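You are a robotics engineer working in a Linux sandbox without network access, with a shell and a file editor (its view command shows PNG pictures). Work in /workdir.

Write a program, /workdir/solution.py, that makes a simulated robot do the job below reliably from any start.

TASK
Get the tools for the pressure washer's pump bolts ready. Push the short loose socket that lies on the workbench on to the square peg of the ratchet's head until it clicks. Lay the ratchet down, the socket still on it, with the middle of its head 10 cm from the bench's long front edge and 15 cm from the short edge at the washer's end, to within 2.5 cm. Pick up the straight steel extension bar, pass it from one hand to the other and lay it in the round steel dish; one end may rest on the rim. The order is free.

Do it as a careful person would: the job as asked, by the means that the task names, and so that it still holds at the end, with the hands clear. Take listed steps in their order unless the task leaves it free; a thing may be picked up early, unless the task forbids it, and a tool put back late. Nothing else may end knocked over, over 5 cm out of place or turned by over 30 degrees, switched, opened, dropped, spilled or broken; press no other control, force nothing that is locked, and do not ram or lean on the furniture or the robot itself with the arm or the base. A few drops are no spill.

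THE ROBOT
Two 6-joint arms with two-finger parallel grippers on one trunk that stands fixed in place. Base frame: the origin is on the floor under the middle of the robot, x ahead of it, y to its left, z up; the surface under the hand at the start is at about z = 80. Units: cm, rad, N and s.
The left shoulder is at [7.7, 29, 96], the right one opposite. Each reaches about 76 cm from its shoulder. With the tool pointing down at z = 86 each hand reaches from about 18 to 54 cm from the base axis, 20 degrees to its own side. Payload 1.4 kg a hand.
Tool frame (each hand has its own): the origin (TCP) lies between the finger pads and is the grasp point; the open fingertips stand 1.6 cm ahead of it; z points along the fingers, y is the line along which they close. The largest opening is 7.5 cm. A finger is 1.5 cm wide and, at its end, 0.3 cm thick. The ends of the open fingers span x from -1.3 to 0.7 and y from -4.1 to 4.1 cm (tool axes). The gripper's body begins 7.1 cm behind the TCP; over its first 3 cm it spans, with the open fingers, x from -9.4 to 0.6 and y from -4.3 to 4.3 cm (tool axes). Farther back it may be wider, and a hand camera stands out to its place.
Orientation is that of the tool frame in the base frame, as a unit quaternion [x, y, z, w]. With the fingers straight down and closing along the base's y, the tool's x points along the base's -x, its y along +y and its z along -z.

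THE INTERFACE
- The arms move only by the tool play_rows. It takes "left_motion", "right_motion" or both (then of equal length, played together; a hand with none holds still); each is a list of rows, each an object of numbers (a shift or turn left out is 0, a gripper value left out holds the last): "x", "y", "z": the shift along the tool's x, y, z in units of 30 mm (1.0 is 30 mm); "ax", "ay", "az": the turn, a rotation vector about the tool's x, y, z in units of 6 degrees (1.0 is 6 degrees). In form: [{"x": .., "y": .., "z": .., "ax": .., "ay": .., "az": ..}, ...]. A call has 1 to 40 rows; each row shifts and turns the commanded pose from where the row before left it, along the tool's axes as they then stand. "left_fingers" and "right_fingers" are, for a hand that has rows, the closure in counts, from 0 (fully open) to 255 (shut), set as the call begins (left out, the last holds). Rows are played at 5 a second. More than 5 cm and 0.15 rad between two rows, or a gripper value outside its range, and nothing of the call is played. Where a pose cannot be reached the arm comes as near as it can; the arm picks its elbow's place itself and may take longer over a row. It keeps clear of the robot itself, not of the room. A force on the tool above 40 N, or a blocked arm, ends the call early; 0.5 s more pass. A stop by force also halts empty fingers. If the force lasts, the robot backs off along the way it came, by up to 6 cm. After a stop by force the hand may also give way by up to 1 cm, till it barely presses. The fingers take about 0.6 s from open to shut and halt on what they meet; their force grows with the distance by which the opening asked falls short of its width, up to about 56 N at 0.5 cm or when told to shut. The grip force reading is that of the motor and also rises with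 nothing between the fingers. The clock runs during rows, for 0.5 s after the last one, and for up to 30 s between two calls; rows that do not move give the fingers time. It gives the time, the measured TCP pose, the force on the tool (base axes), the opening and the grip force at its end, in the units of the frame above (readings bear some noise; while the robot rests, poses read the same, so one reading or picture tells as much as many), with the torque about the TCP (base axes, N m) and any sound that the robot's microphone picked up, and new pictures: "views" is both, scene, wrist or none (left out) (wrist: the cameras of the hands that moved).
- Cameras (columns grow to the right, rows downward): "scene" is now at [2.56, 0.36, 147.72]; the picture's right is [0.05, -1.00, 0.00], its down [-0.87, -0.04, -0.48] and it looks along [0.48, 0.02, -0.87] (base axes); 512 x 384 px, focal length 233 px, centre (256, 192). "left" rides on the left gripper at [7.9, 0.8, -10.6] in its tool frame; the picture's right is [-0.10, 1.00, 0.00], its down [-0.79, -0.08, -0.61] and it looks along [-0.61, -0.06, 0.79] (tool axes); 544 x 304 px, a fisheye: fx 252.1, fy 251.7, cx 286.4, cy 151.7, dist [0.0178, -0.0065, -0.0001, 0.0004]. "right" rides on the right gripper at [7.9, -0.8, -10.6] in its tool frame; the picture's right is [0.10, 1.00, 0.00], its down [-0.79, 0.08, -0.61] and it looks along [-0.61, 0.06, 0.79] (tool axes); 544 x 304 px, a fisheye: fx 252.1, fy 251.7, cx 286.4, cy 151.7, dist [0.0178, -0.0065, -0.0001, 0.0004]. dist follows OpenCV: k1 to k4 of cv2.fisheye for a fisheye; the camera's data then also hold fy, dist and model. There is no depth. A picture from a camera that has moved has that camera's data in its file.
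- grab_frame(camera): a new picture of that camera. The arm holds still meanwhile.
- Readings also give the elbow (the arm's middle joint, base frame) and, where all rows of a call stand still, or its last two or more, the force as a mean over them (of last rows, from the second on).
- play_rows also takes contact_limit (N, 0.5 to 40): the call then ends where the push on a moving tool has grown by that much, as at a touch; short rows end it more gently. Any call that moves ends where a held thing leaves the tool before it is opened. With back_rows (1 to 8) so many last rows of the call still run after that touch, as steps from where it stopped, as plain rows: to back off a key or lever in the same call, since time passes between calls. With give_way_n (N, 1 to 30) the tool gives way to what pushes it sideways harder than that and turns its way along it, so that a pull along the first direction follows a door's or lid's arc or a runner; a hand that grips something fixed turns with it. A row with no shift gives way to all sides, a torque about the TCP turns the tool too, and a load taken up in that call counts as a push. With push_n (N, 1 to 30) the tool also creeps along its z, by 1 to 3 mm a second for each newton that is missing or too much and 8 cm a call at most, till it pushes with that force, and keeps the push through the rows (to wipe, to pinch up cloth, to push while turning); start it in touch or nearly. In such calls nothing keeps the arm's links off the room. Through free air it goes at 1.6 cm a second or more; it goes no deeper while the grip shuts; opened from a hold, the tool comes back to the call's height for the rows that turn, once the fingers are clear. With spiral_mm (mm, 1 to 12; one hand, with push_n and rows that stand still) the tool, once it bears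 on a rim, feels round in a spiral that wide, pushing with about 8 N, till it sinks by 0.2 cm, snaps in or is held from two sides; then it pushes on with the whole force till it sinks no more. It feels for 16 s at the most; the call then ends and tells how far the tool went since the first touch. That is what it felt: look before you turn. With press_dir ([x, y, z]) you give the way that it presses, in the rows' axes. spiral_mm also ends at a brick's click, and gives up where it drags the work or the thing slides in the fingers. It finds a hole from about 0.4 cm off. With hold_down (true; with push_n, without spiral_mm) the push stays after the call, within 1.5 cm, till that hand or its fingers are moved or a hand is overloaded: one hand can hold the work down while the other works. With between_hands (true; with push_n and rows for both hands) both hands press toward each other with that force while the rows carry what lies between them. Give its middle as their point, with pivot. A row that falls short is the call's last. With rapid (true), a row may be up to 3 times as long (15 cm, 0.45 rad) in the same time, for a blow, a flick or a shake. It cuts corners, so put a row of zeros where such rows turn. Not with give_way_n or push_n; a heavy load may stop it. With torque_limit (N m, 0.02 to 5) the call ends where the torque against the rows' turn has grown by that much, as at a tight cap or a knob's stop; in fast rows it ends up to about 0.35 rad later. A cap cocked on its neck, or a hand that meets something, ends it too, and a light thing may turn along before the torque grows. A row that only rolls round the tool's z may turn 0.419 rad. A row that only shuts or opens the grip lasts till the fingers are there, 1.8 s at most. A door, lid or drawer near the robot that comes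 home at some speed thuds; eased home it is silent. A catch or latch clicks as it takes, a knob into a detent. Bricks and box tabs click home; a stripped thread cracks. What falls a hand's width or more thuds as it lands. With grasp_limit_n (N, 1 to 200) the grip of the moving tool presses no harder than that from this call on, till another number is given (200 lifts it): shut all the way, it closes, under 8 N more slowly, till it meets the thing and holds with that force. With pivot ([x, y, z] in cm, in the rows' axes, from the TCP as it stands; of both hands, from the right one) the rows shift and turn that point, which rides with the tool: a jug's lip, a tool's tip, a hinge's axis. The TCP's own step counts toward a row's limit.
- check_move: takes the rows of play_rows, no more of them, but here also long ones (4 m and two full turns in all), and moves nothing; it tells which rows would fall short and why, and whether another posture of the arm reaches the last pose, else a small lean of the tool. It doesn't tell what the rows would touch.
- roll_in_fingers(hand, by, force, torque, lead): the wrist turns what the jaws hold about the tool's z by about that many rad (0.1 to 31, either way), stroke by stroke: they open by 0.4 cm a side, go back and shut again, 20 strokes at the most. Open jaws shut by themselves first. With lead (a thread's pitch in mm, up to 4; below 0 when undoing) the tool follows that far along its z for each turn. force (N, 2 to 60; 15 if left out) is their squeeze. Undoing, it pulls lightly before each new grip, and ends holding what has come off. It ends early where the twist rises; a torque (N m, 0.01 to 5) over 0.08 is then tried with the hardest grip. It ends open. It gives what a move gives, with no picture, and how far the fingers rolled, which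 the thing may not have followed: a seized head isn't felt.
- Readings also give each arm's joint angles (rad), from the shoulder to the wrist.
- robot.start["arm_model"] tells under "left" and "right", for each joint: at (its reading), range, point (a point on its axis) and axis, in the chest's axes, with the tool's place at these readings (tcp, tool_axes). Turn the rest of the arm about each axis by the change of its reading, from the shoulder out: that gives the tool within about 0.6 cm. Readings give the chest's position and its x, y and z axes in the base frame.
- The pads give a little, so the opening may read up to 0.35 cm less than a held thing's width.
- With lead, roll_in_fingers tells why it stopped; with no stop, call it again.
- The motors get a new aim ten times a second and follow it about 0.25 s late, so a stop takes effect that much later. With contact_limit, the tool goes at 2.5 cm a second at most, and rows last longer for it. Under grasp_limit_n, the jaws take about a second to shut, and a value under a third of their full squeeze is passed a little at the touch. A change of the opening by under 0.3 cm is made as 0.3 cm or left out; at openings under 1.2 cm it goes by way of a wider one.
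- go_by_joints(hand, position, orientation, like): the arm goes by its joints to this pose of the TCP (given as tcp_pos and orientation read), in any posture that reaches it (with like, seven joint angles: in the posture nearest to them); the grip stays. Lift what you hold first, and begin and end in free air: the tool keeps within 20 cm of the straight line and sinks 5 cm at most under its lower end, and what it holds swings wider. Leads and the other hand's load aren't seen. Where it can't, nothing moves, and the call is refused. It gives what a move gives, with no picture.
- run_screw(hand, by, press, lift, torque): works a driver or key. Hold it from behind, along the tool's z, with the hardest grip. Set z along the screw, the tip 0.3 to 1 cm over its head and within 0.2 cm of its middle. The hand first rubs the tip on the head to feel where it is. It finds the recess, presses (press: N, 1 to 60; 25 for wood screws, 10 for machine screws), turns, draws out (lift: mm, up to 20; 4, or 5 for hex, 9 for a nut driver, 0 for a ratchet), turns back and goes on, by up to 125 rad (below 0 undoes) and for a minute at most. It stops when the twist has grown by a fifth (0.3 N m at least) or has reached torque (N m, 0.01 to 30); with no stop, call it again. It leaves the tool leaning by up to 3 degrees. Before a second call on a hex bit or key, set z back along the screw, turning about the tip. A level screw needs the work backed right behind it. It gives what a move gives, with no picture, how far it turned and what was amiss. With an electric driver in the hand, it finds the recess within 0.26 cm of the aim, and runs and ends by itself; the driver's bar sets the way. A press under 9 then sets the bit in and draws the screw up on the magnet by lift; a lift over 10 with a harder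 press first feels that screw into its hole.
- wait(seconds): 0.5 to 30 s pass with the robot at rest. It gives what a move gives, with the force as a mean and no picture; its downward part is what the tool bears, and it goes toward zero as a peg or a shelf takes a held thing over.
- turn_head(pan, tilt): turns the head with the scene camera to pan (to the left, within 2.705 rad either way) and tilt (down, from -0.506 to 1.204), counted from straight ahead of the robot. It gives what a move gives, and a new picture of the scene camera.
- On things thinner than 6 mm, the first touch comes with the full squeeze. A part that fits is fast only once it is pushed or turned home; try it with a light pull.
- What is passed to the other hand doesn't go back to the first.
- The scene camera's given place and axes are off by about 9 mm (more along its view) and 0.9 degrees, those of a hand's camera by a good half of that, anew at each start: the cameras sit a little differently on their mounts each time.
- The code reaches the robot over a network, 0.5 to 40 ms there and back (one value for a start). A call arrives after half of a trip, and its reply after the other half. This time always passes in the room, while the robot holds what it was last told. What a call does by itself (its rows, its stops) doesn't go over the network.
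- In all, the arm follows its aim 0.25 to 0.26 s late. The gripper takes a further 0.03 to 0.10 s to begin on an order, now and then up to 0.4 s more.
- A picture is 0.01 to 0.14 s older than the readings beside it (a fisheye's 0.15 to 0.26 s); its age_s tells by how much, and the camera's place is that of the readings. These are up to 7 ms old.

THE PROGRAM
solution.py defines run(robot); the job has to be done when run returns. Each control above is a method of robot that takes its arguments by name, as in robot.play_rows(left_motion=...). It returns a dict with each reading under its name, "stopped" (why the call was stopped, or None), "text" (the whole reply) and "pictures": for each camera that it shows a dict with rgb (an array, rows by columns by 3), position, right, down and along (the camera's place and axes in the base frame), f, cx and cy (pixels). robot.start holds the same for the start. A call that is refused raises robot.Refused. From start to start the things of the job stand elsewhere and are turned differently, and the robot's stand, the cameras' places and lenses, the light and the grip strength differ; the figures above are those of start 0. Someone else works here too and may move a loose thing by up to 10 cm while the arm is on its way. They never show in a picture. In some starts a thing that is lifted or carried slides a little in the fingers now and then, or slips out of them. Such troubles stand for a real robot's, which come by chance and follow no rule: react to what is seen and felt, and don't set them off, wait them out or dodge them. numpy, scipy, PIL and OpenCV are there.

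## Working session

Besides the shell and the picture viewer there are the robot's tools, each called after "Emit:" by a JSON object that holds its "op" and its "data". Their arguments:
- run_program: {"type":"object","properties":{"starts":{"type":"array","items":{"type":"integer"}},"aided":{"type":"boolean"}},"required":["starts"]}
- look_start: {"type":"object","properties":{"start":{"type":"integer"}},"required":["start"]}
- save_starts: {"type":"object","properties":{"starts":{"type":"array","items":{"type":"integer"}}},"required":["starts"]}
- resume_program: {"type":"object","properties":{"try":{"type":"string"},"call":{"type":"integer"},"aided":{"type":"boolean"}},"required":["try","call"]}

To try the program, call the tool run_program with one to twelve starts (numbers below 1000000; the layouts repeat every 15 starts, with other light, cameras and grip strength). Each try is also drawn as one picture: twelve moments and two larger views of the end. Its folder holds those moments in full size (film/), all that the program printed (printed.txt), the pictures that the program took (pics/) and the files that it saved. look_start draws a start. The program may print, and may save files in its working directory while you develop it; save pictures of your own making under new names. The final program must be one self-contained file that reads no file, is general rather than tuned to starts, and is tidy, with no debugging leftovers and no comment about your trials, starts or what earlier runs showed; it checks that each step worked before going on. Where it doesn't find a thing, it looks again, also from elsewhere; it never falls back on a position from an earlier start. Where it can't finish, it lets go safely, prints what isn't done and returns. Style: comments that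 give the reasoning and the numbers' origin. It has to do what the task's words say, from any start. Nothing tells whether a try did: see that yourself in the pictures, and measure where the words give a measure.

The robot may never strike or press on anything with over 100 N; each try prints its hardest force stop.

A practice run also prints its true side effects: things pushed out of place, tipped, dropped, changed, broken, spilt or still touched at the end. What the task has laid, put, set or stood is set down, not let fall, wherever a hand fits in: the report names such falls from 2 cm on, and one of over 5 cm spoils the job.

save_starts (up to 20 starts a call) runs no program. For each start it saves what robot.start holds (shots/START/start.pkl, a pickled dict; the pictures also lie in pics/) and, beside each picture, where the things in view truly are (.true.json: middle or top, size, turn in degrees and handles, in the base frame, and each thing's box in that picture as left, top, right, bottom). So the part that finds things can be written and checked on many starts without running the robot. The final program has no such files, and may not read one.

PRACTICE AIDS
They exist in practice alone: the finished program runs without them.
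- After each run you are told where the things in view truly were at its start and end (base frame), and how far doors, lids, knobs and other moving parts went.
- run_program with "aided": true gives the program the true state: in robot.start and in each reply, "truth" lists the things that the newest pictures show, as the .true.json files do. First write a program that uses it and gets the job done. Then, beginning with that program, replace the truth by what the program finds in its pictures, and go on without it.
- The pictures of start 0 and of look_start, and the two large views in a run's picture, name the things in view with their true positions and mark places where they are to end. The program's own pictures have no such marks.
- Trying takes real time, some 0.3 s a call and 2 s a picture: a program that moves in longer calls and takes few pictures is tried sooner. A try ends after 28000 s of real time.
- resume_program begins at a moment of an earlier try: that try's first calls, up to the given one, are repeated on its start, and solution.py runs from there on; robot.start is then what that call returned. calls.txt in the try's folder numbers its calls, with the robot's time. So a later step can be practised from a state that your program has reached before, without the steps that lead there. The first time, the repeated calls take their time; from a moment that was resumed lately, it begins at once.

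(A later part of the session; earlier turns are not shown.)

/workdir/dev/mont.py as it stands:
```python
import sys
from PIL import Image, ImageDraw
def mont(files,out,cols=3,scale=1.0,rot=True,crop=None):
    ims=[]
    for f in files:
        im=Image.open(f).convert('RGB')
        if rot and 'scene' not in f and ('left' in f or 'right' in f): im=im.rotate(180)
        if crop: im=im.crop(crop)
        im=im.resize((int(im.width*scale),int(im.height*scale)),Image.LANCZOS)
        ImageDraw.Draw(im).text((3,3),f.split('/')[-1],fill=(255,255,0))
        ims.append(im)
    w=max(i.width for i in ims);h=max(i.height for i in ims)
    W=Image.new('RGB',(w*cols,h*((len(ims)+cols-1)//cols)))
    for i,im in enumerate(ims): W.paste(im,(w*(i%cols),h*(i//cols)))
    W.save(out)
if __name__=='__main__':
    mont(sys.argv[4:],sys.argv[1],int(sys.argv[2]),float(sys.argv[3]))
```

Emit:
{"op": "run_program", "data": {"starts": [470157,617818,381989,277590,151186,197988,866854,680166,21322,347589,509260,470861]}}

```text
start 470157: the program ran to its end; ended at 318 s after 121 calls; force stops 0; side effects: none; picture: runs/061_start470157/film.png
truly, at the start (base frame, cm): ratchet middle [47.6, 10.6, 81.6], turned -90.0 degrees; workbench top [68.2, -42.4, 80.0], turned -90.0 degrees; extension bar middle [31.8, -13.8, 80.7], turned -91.0 degrees; steel parts dish middle [49.0, -12.0, 82.1], turned -90.0 degrees; socket middle [35.0, 5.0, 81.3], turned -90.0 degrees; pump bolt middle [64.5, 18.8, 80.6], turned -138.0 degrees; right washer wheel middle [68.5, -11.4, 95.3], turned to 0.0 degrees (shut 0.0, open 360.0)
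truly, at the end (base frame, cm): ratchet middle [34.0, 23.5, 81.6], turned -60.0 degrees; workbench top [68.2, -42.4, 80.0], turned -90.0 degrees; extension bar middle [47.2, -12.2, 83.7], turned 121.0 degrees; steel parts dish middle [49.0, -12.0, 82.1], turned -90.0 degrees; socket middle [37.4, 16.1, 83.3], turned -60.0 degrees; spanner middle [57.5, -42.0, 80.4], turned -86.0 degrees
truly, parts that move: right washer wheel turns from 0 (shut) to 360 (open) degrees: 0 at the start, 0 to 0 on the way, 0 at the end; old pump inlet nut turns from 0 (shut) to 360 (open) degrees: -0 at the start, -0 to -0 on the way, -0 at the end; right engine lug slides from 0 (shut) to 0 (open) mm: 0 at the start, 0 to 0 on the way, 0 at the end
The job is done.

start 617818: the program ran to its end; ended at 327 s after 122 calls; force stops 0; side effects: none; picture: runs/061_start617818/film.png
truly, at the start (base frame, cm): ratchet middle [51.5, 0.2, 81.6], turned -90.0 degrees; workbench top [78.2, -52.4, 80.0], turned -90.0 degrees; extension bar middle [41.8, -23.8, 80.7], turned -91.0 degrees; steel parts dish middle [59.0, -22.0, 82.1], turned -90.0 degrees; socket middle [45.0, -5.0, 81.3], turned -90.0 degrees
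truly, at the end (base frame, cm): ratchet middle [43.5, 13.6, 81.6], turned -62.0 degrees; workbench top [78.2, -52.4, 80.0], turned -90.0 degrees; extension bar middle [57.2, -21.9, 83.7], turned 117.0 degrees; steel parts dish middle [59.0, -22.0, 82.1], turned -90.0 degrees; socket middle [46.7, 6.2, 83.3], turned -61.0 degrees
truly, parts that move: right washer wheel turns from 0 (shut) to 360 (open) degrees: 0 at the start, 0 to 0 on the way, 0 at the end; old pump inlet nut turns from 0 (shut) to 360 (open) degrees: -0 at the start, -0 to -0 on the way, -0 at the end; oil filler neck slides from 0 (shut) to 0 (open) mm: -0 at the start, -0 to -0 on the way, -0 at the end
The job is done.

start 381989: the program ran to its end; ended at 316 s after 126 calls; force stops 0; side effects: none; picture: runs/061_start381989/film.png
truly, at the start (base frame, cm): ratchet middle [51.2, 8.6, 81.6], turned -90.0 degrees; workbench top [73.2, -47.4, 80.0], turned -90.0 degrees; extension bar middle [36.8, -18.8, 80.7], turned -91.0 degrees; steel parts dish middle [54.0, -17.0, 82.1], turned -90.0 degrees; socket middle [40.0, 0.0, 81.3], turned -90.0 degrees
truly, at the end (base frame, cm): ratchet middle [38.4, 18.4, 81.6], turned -61.0 degrees; workbench top [73.2, -47.4, 80.0], turned -90.0 degrees; extension bar middle [52.7, -17.0, 83.7], turned 118.0 degrees; steel parts dish middle [54.0, -17.0, 82.1], turned -90.0 degrees; socket middle [41.7, 11.0, 83.3], turned -61.0 degrees; spanner middle [62.5, -47.0, 80.4], turned -86.0 degrees
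truly, parts that move: right washer wheel turns from 0 (shut) to 360 (open) degrees: 0 at the start, 0 to 0 on the way, 0 at the end; old pump inlet nut turns from 0 (shut) to 360 (open) degrees: -0 at the start, -0 to -0 on the way, -0 at the end; right engine lug slides from 0 (shut) to 0 (open) mm: 0 at the start, 0 to 0 on the way, 0 at the end
The job is done.

start 277590: the program ran to its end; ended at 317 s after 132 calls; force stops 0; side effects: none; picture: runs/061_start277590/film.png
truly, at the start (base frame, cm): ratchet middle [46.1, 7.4, 81.6], turned -90.0 degrees; workbench top [68.2, -47.4, 80.0], turned -90.0 degrees; extension bar middle [31.8, -18.8, 80.7], turned -91.0 degrees; steel parts dish middle [49.0, -17.0, 82.1], turned -90.0 degrees; socket middle [35.0, 0.0, 81.3], turned -90.0 degrees; right washer wheel middle [68.5, -16.4, 95.3], turned to 0.0 degrees (shut 0.0, open 360.0)
truly, at the end (base frame, cm): ratchet middle [33.7, 18.3, 81.6], turned -61.0 degrees; workbench top [68.2, -47.4, 80.0], turned -90.0 degrees; extension bar middle [47.1, -17.1, 83.7], turned 120.0 degrees; steel parts dish middle [49.0, -17.0, 82.1], turned -90.0 degrees; socket middle [37.1, 11.0, 83.3], turned -61.0 degrees; spanner middle [57.5, -47.0, 80.4], turned -86.0 degrees
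truly, parts that move: right washer wheel turns from 0 (shut) to 360 (open) degrees: 0 at the start, 0 to 0 on the way, 0 at the end; old pump inlet nut turns from 0 (shut) to 360 (open) degrees: -0 at the start, -0 to -0 on the way, -0 at the end; right engine lug slides from 0 (shut) to 0 (open) mm: 0 at the start, 0 to 0 on the way, 0 at the end; oil filler neck slides from 0 (shut) to 0 (open) mm: -0 at the start, -0 to -0 on the way, -0 at the end
The job is done.

start 151186: the program ran to its end; ended at 356 s after 130 calls; force stops 0; side effects: none; picture: runs/061_start151186/film.png
truly, at the start (base frame, cm): ratchet middle [47.8, 12.6, 81.6], turned -90.0 degrees; extension bar middle [36.8, -13.8, 80.7], turned -91.0 degrees; steel parts dish middle [54.0, -12.0, 82.1], turned -90.0 degrees; socket middle [40.0, 5.0, 81.3], turned -90.0 degrees
truly, at the end (base frame, cm): ratchet middle [38.4, 23.5, 81.6], turned -61.0 degrees; workbench top [73.2, -42.4, 80.0], turned -90.0 degrees; extension bar middle [60.6, -17.4, 83.7], turned 118.0 degrees; steel parts dish middle [62.2, -17.4, 82.1], turned -89.0 degrees; socket middle [41.8, 16.2, 83.3], turned -61.0 degrees; spanner middle [62.5, -42.0, 80.4], turned -86.0 degrees
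truly, parts that move: right washer wheel turns from 0 (shut) to 360 (open) degrees: 0 at the start, 0 to 0 on the way, 0 at the end; old pump inlet nut turns from 0 (shut) to 360 (open) degrees: -0 at the start, -0 to -0 on the way, -0 at the end; right engine lug slides from 0 (shut) to 0 (open) mm: 0 at the start, 0 to 0 on the way, 0 at the end
The job is done.

start 197988: the program ran to its end; ended at 327 s after 124 calls; force stops 0; side effects: none; picture: runs/061_start197988/film.png
truly, at the start (base frame, cm): ratchet middle [52.5, -0.6, 81.6], turned -90.0 degrees; workbench top [78.2, -52.4, 80.0], turned -90.0 degrees; extension bar middle [41.8, -23.8, 80.7], turned -91.0 degrees; steel parts dish middle [59.0, -22.0, 82.1], turned -90.0 degrees; socket middle [45.0, -5.0, 81.3], turned -90.0 degrees
truly, at the end (base frame, cm): ratchet middle [43.4, 13.5, 81.6], turned -63.0 degrees; workbench top [78.2, -52.4, 80.0], turned -90.0 degrees; extension bar middle [56.8, -22.0, 83.6], turned -176.0 degrees; steel parts dish middle [59.0, -22.0, 82.1], turned -90.0 degrees; socket middle [46.5, 6.0, 83.3], turned -62.0 degrees
truly, parts that move: right washer wheel turns from 0 (shut) to 360 (open) degrees: 0 at the start, 0 to 0 on the way, 0 at the end; old pump inlet nut turns from 0 (shut) to 360 (open) degrees: -0 at the start, -0 to -0 on the way, -0 at the end; right engine lug slides from 0 (shut) to 0 (open) mm: 0 at the start, 0 to 0 on the way, 0 at the end
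The job is done.

start 866854: the program ran to its end; ended at 323 s after 124 calls; force stops 0; side effects: none; picture: runs/061_start866854/film.png
truly, at the start (base frame, cm): ratchet middle [52.2, 7.4, 81.6], turned -90.0 degrees; workbench top [73.2, -47.4, 80.0], turned -90.0 degrees; extension bar middle [36.8, -18.8, 80.7], turned -91.0 degrees; steel parts dish middle [54.0, -17.0, 82.1], turned -90.0 degrees; socket middle [40.0, 0.0, 81.3], turned -90.0 degrees; right washer wheel middle [73.5, -16.4, 95.3], turned to 0.0 degrees (shut 0.0, open 360.0); pump bolt middle [69.5, 13.8, 80.6], turned -138.0 degrees
truly, at the end (base frame, cm): ratchet middle [38.2, 18.9, 81.6], turned -61.0 degrees; workbench top [73.2, -47.4, 80.0], turned -90.0 degrees; extension bar middle [52.8, -17.0, 83.7], turned 117.0 degrees; steel parts dish middle [54.0, -17.0, 82.1], turned -90.0 degrees; socket middle [41.6, 11.5, 83.3], turned -60.0 degrees; spanner middle [62.5, -47.0, 80.4], turned -86.0 degrees
truly, parts that move: right washer wheel turns from 0 (shut) to 360 (open) degrees: 0 at the start, 0 to 0 on the way, 0 at the end; right engine lug slides from 0 (shut) to 0 (open) mm: 0 at the start, 0 to 0 on the way, 0 at the end; old pump inlet nut turns from 0 (shut) to 360 (open) degrees: -0 at the start, -0 to -0 on the way, -0 at the end
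The job is done.

start 680166: the program ran to its end; ended at 313 s after 120 calls; force stops 0; side effects: none; picture: runs/061_start680166/film.png
truly, at the start (base frame, cm): ratchet middle [44.9, 9.5, 81.6], turned -90.0 degrees; workbench top [68.3, -42.3, 80.0], turned -90.0 degrees; extension bar middle [31.9, -13.8, 80.7], turned -91.0 degrees; steel parts dish middle [49.0, -12.0, 82.1], turned -90.0 degrees; socket middle [35.0, 5.0, 81.3], turned -90.0 degrees; pump bolt middle [64.5, 18.8, 80.6], turned -138.0 degrees; right washer wheel middle [68.5, -11.3, 95.3], turned to 0.0 degrees (shut 0.0, open 360.0)
truly, at the end (base frame, cm): ratchet middle [33.7, 23.7, 81.6], turned -61.0 degrees; workbench top [68.3, -42.3, 80.0], turned -90.0 degrees; extension bar middle [47.5, -12.3, 83.7], turned 120.0 degrees; steel parts dish middle [49.0, -12.0, 82.1], turned -90.0 degrees; socket middle [37.0, 16.4, 83.3], turned -60.0 degrees; spanner middle [57.5, -42.0, 80.4], turned -86.0 degrees
truly, parts that move: right washer wheel turns from 0 (shut) to 360 (open) degrees: 0 at the start, 0 to 0 on the way, 0 at the end; old pump inlet nut turns from 0 (shut) to 360 (open) degrees: -0 at the start, -0 to -0 on the way, -0 at the end; right engine lug slides from 0 (shut) to 0 (open) mm: 0 at the start, 0 to 0 on the way, 0 at the end
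The job is done.

start 21322: the program ran to its end; ended at 343 s after 129 calls; force stops 0; side effects: none; picture: runs/061_start21322/film.png
truly, at the start (base frame, cm): ratchet middle [55.9, 6.1, 81.6], turned -90.0 degrees; workbench top [78.2, -47.4, 80.0], turned -90.0 degrees; extension bar middle [41.8, -18.8, 80.7], turned -91.0 degrees; steel parts dish middle [59.0, -17.0, 82.1], turned -90.0 degrees; socket middle [45.0, 0.0, 81.3], turned -90.0 degrees
truly, at the end (base frame, cm): ratchet middle [43.4, 18.6, 81.6], turned -61.0 degrees; workbench top [78.2, -47.4, 80.0], turned -90.0 degrees; extension bar middle [57.3, -17.2, 83.7], turned 117.0 degrees; steel parts dish middle [59.0, -17.0, 82.1], turned -90.0 degrees; socket middle [46.7, 11.3, 83.3], turned -61.0 degrees
truly, parts that move: right washer wheel turns from 0 (shut) to 360 (open) degrees: 0 at the start, 0 to 0 on the way, 0 at the end; old pump inlet nut turns from 0 (shut) to 360 (open) degrees: -0 at the start, -0 to -0 on the way, -0 at the end; right engine lug slides from 0 (shut) to 0 (open) mm: 0 at the start, 0 to 0 on the way, 0 at the end; oil filler neck slides from 0 (shut) to 0 (open) mm: -0 at the start, -0 to -0 on the way, -0 at the end
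The job is done.

start 347589: the program ran to its end; ended at 326 s after 124 calls; force stops 0; side effects: none; picture: runs/061_start347589/film.png
truly, at the start (base frame, cm): ratchet middle [53.0, 2.3, 81.6], turned -90.0 degrees; workbench top [73.2, -52.4, 80.0], turned -90.0 degrees; extension bar middle [36.8, -23.8, 80.7], turned -91.0 degrees; steel parts dish middle [54.0, -22.0, 82.1], turned -90.0 degrees; socket middle [40.0, -5.0, 81.3], turned -90.0 degrees
truly, at the end (base frame, cm): ratchet middle [38.6, 13.6, 81.6], turned -61.0 degrees; workbench top [73.2, -52.4, 80.0], turned -90.0 degrees; extension bar middle [52.4, -21.7, 83.7], turned 116.0 degrees; steel parts dish middle [54.0, -22.0, 82.1], turned -90.0 degrees; socket middle [42.0, 6.2, 83.3], turned -61.0 degrees; spanner middle [62.5, -52.0, 80.4], turned -86.0 degrees
truly, parts that move: right washer wheel turns from 0 (shut) to 360 (open) degrees: 0 at the start, 0 to 0 on the way, 0 at the end; old pump inlet nut turns from 0 (shut) to 360 (open) degrees: -0 at the start, -0 to -0 on the way, -0 at the end; right engine lug slides from 0 (shut) to 0 (open) mm: 0 at the start, 0 to 0 on the way, 0 at the end
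The job is done.

start 509260: the program ran to its end; ended at 319 s after 122 calls; force stops 0; side effects: none; picture: runs/061_start509260/film.png
truly, at the start (base frame, cm): ratchet middle [45.2, 14.8, 81.6], turned -90.0 degrees; workbench top [73.2, -42.4, 80.0], turned -90.0 degrees; extension bar middle [36.8, -13.8, 80.7], turned -91.0 degrees; steel parts dish middle [54.0, -12.0, 82.1], turned -90.0 degrees; socket middle [40.0, 5.0, 81.3], turned -90.0 degrees; right washer wheel middle [73.5, -11.4, 95.3], turned to 0.0 degrees (shut 0.0, open 360.0)
truly, at the end (base frame, cm): ratchet middle [38.5, 23.5, 81.6], turned -61.0 degrees; workbench top [73.2, -42.4, 80.0], turned -90.0 degrees; extension bar middle [52.6, -12.3, 83.7], turned 118.0 degrees; steel parts dish middle [54.0, -12.0, 82.1], turned -90.0 degrees; socket middle [41.9, 16.2, 83.3], turned -61.0 degrees; spanner middle [62.5, -42.0, 80.4], turned -86.0 degrees
truly, parts that move: right washer wheel turns from 0 (shut) to 360 (open) degrees: 0 at the start, 0 to 0 on the way, 0 at the end; old pump inlet nut turns from 0 (shut) to 360 (open) degrees: -0 at the start, -0 to -0 on the way, -0 at the end
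The job is done.

start 470861: the program ran to its end; ended at 320 s after 129 calls; force stops 0; side effects: none; picture: runs/061_start470861/film.png
truly, at the start (base frame, cm): ratchet middle [43.5, 3.9, 81.6], turned -90.0 degrees; workbench top [73.2, -47.4, 80.0], turned -90.0 degrees; extension bar middle [36.8, -18.8, 80.7], turned -91.0 degrees; steel parts dish middle [54.0, -17.0, 82.1], turned -90.0 degrees; socket middle [40.0, 0.0, 81.3], turned -90.0 degrees; pump bolt middle [69.5, 13.8, 80.6], turned -138.0 degrees
truly, at the end (base frame, cm): ratchet middle [38.7, 18.4, 81.6], turned -60.0 degrees; workbench top [73.2, -47.4, 80.0], turned -90.0 degrees; extension bar middle [51.8, -17.0, 83.6], turned -173.0 degrees; steel parts dish middle [54.0, -17.0, 82.1], turned -90.0 degrees; socket middle [42.2, 11.1, 83.3], turned -59.0 degrees; spanner middle [62.5, -47.0, 80.4], turned -86.0 degrees
truly, parts that move: right washer wheel turns from 0 (shut) to 360 (open) degrees: 0 at the start, 0 to 0 on the way, 0 at the end; old pump inlet nut turns from 0 (shut) to 360 (open) degrees: -0 at the start, -0 to -0 on the way, -0 at the end; oil filler neck slides from 0 (shut) to 0 (open) mm: -0 at the start, -0 to -0 on the way, -0 at the end
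The job is done.
```

```bash
cd /workdir && cmp solution.py runs/061_start470861/solution.py && echo same file && python - <<'E'
import numpy as np,sys,glob
sys.path.insert(0,'dev')
from mont import mont
# start, bench middle, ratchet middle, heading; the marked goal lies at the bench's middle + (-31.2, 59.4)
rows=[(470157,(68.2,-42.4),(34.0,23.5),-60),(617818,(78.2,-52.4),(43.5,13.6),-62),(381989,(73.2,-47.4),(38.4,18.4),-61),(277590,(68.2,-47.4),(33.7,18.3),-61),(151186,(73.2,-42.4),(38.4,23.5),-61),(197988,(78.2,-52.4),(43.4,13.5),-63),(866854,(73.2,-47.4),(38.2,18.9),-61),(680166,(68.3,-42.3),(33.7,23.7),-61),(21322,(78.2,-47.4),(43.4,18.6),-61),(347589,(73.2,-52.4),(38.6,13.6),-61),(509260,(73.2,-42.4),(38.5,23.5),-61),(470861,(73.2,-47.4),(38.7,18.4),-60)]
print([round(float(np.linalg.norm(np.array(c)+7.4*np.array([np.cos(np.radians(a)),np.sin(np.radians(a))])-np.array(b)-(-31.2,59.4))),2) for n,b,c,a in rows])
f=[sorted(glob.glob(f'runs/061_start{r[0]}/pics/*_left.png'))[-1] for r in rows]
mont(f,'pics/m1.png',cols=4,scale=1.1,crop=(130,50,470,300))
f=[sorted(glob.glob(f'runs/061_start{r[0]}/pics/*_right.png'))[-1] for r in rows]
mont(f,'pics/m2.png',cols=4,scale=1.1,crop=(110,50,450,300))
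E
```

```text
same file
[0.71, 0.07, 0.07, 0.34, 0.03, 0.26, 0.48, 0.23, 0.13, 0.23, 0.09, 0.4]
```

View /workdir/pics/m1.png

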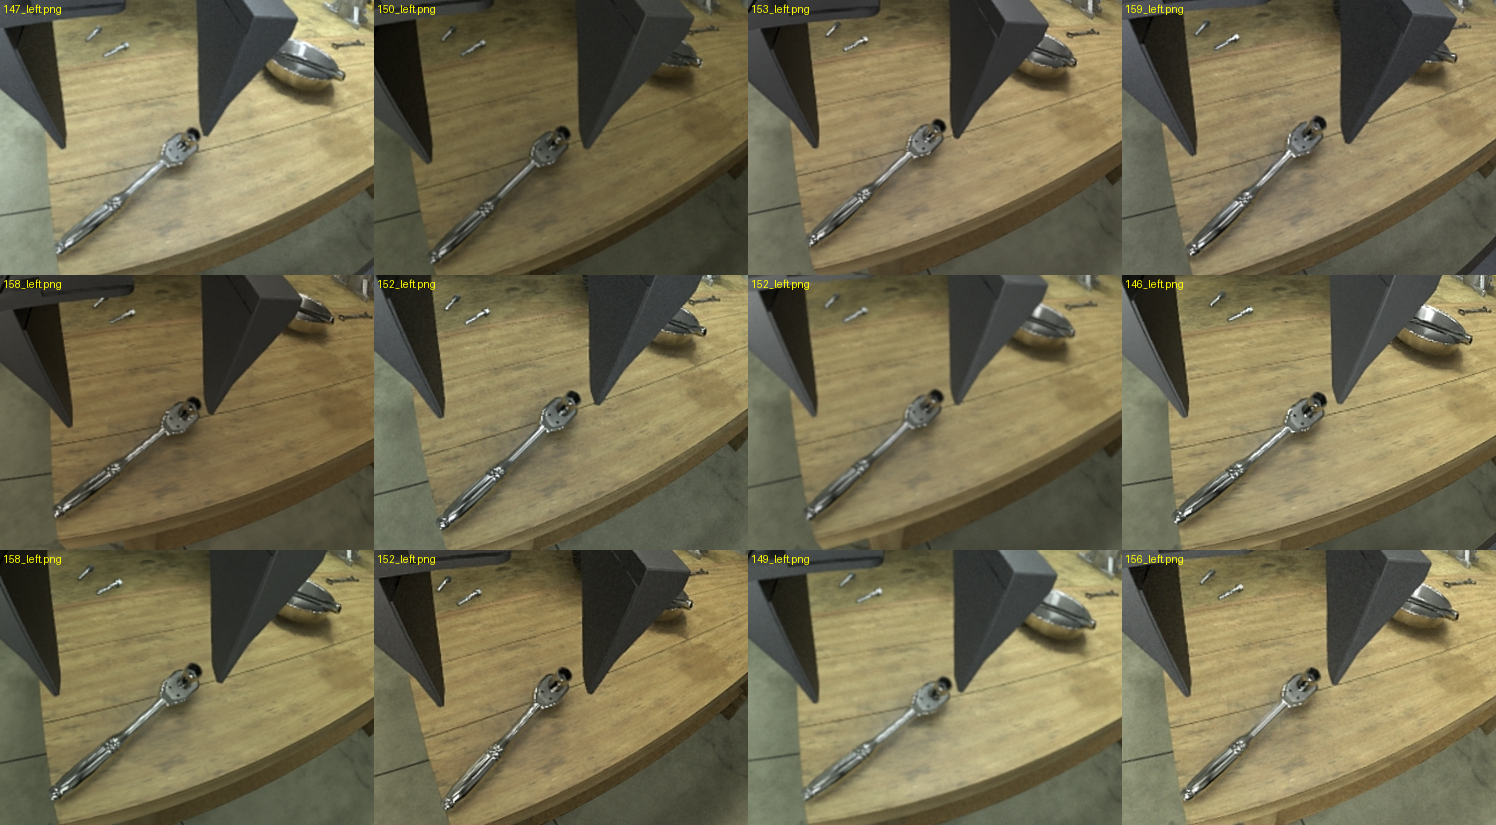

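View /workdir/pics/m2.png

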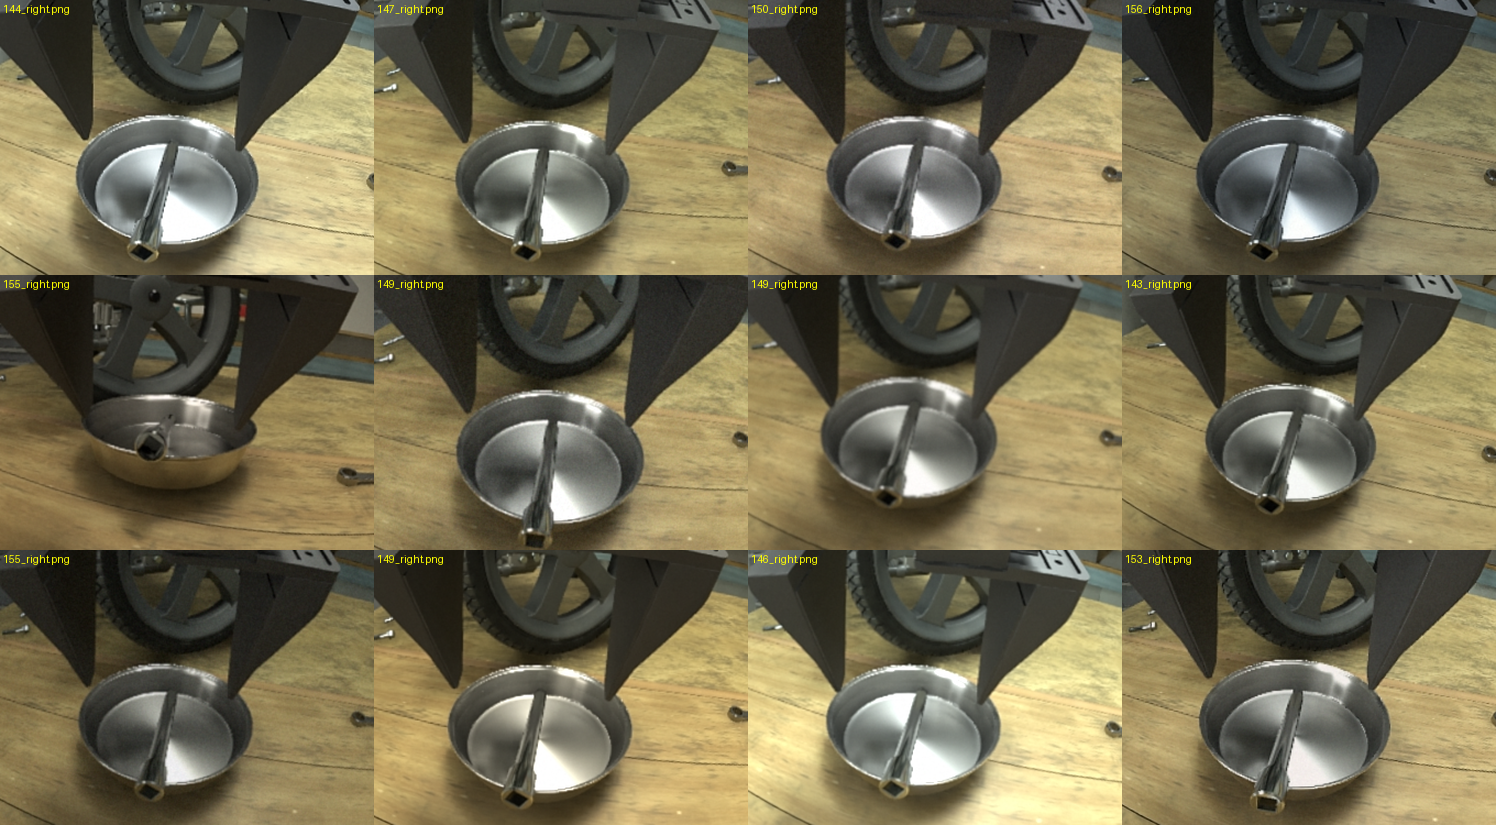

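View /workdir/runs/061_start151186/film.png

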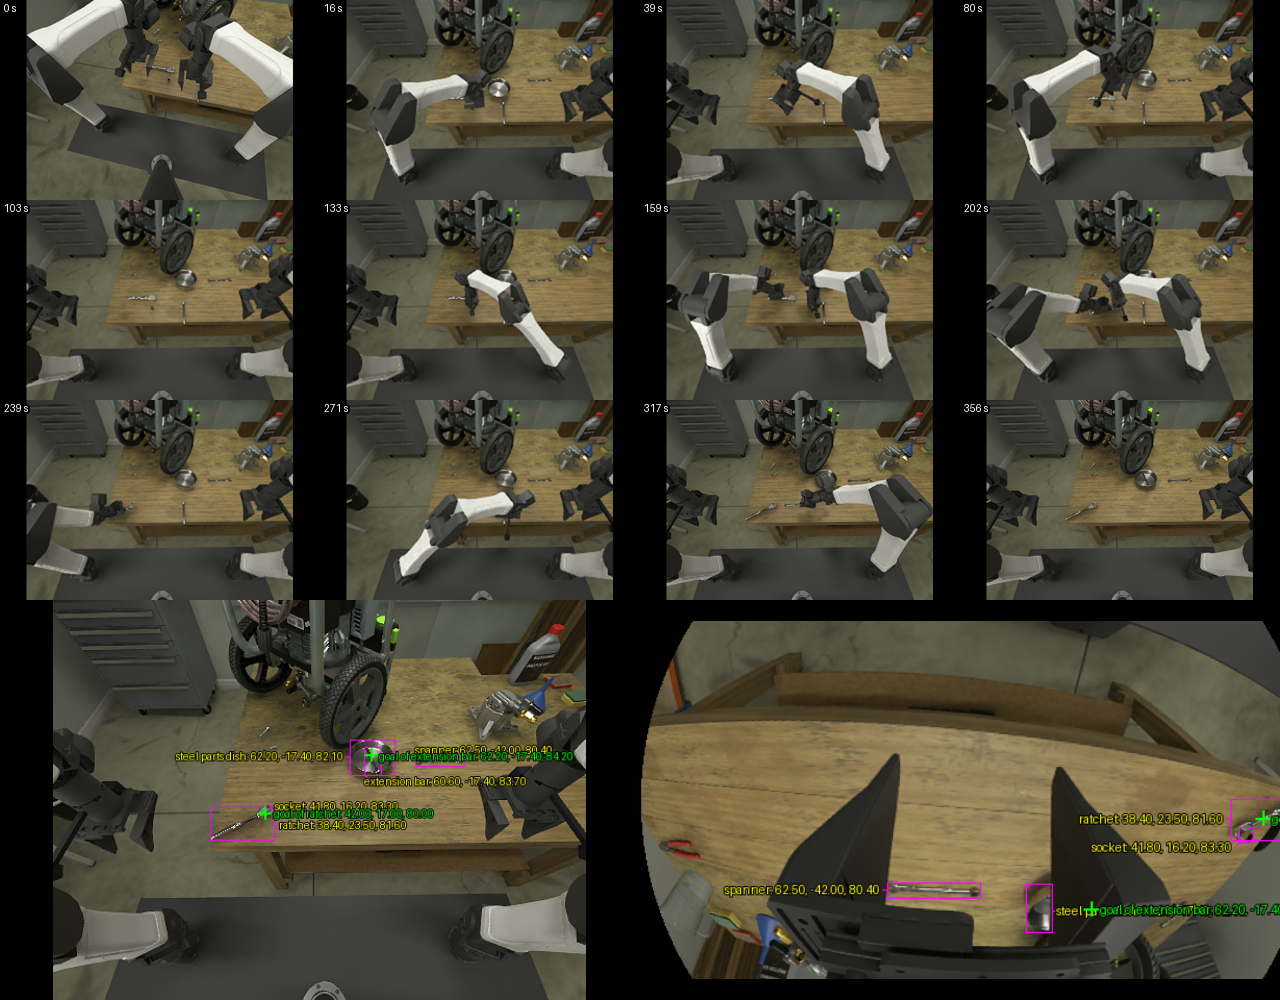

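```bash
cd /workdir && cmp solution.py old/final_v3.py && echo same && python -c "import ast;ast.parse(open('solution.py').read());print('parses')" && wc -l solution.py && grep -nE "open\(|pickle|truth|np\.load|imread|imwrite" solution.py; echo "grep done"
```

```text
same
parses
1868 solution.py
grep done
```

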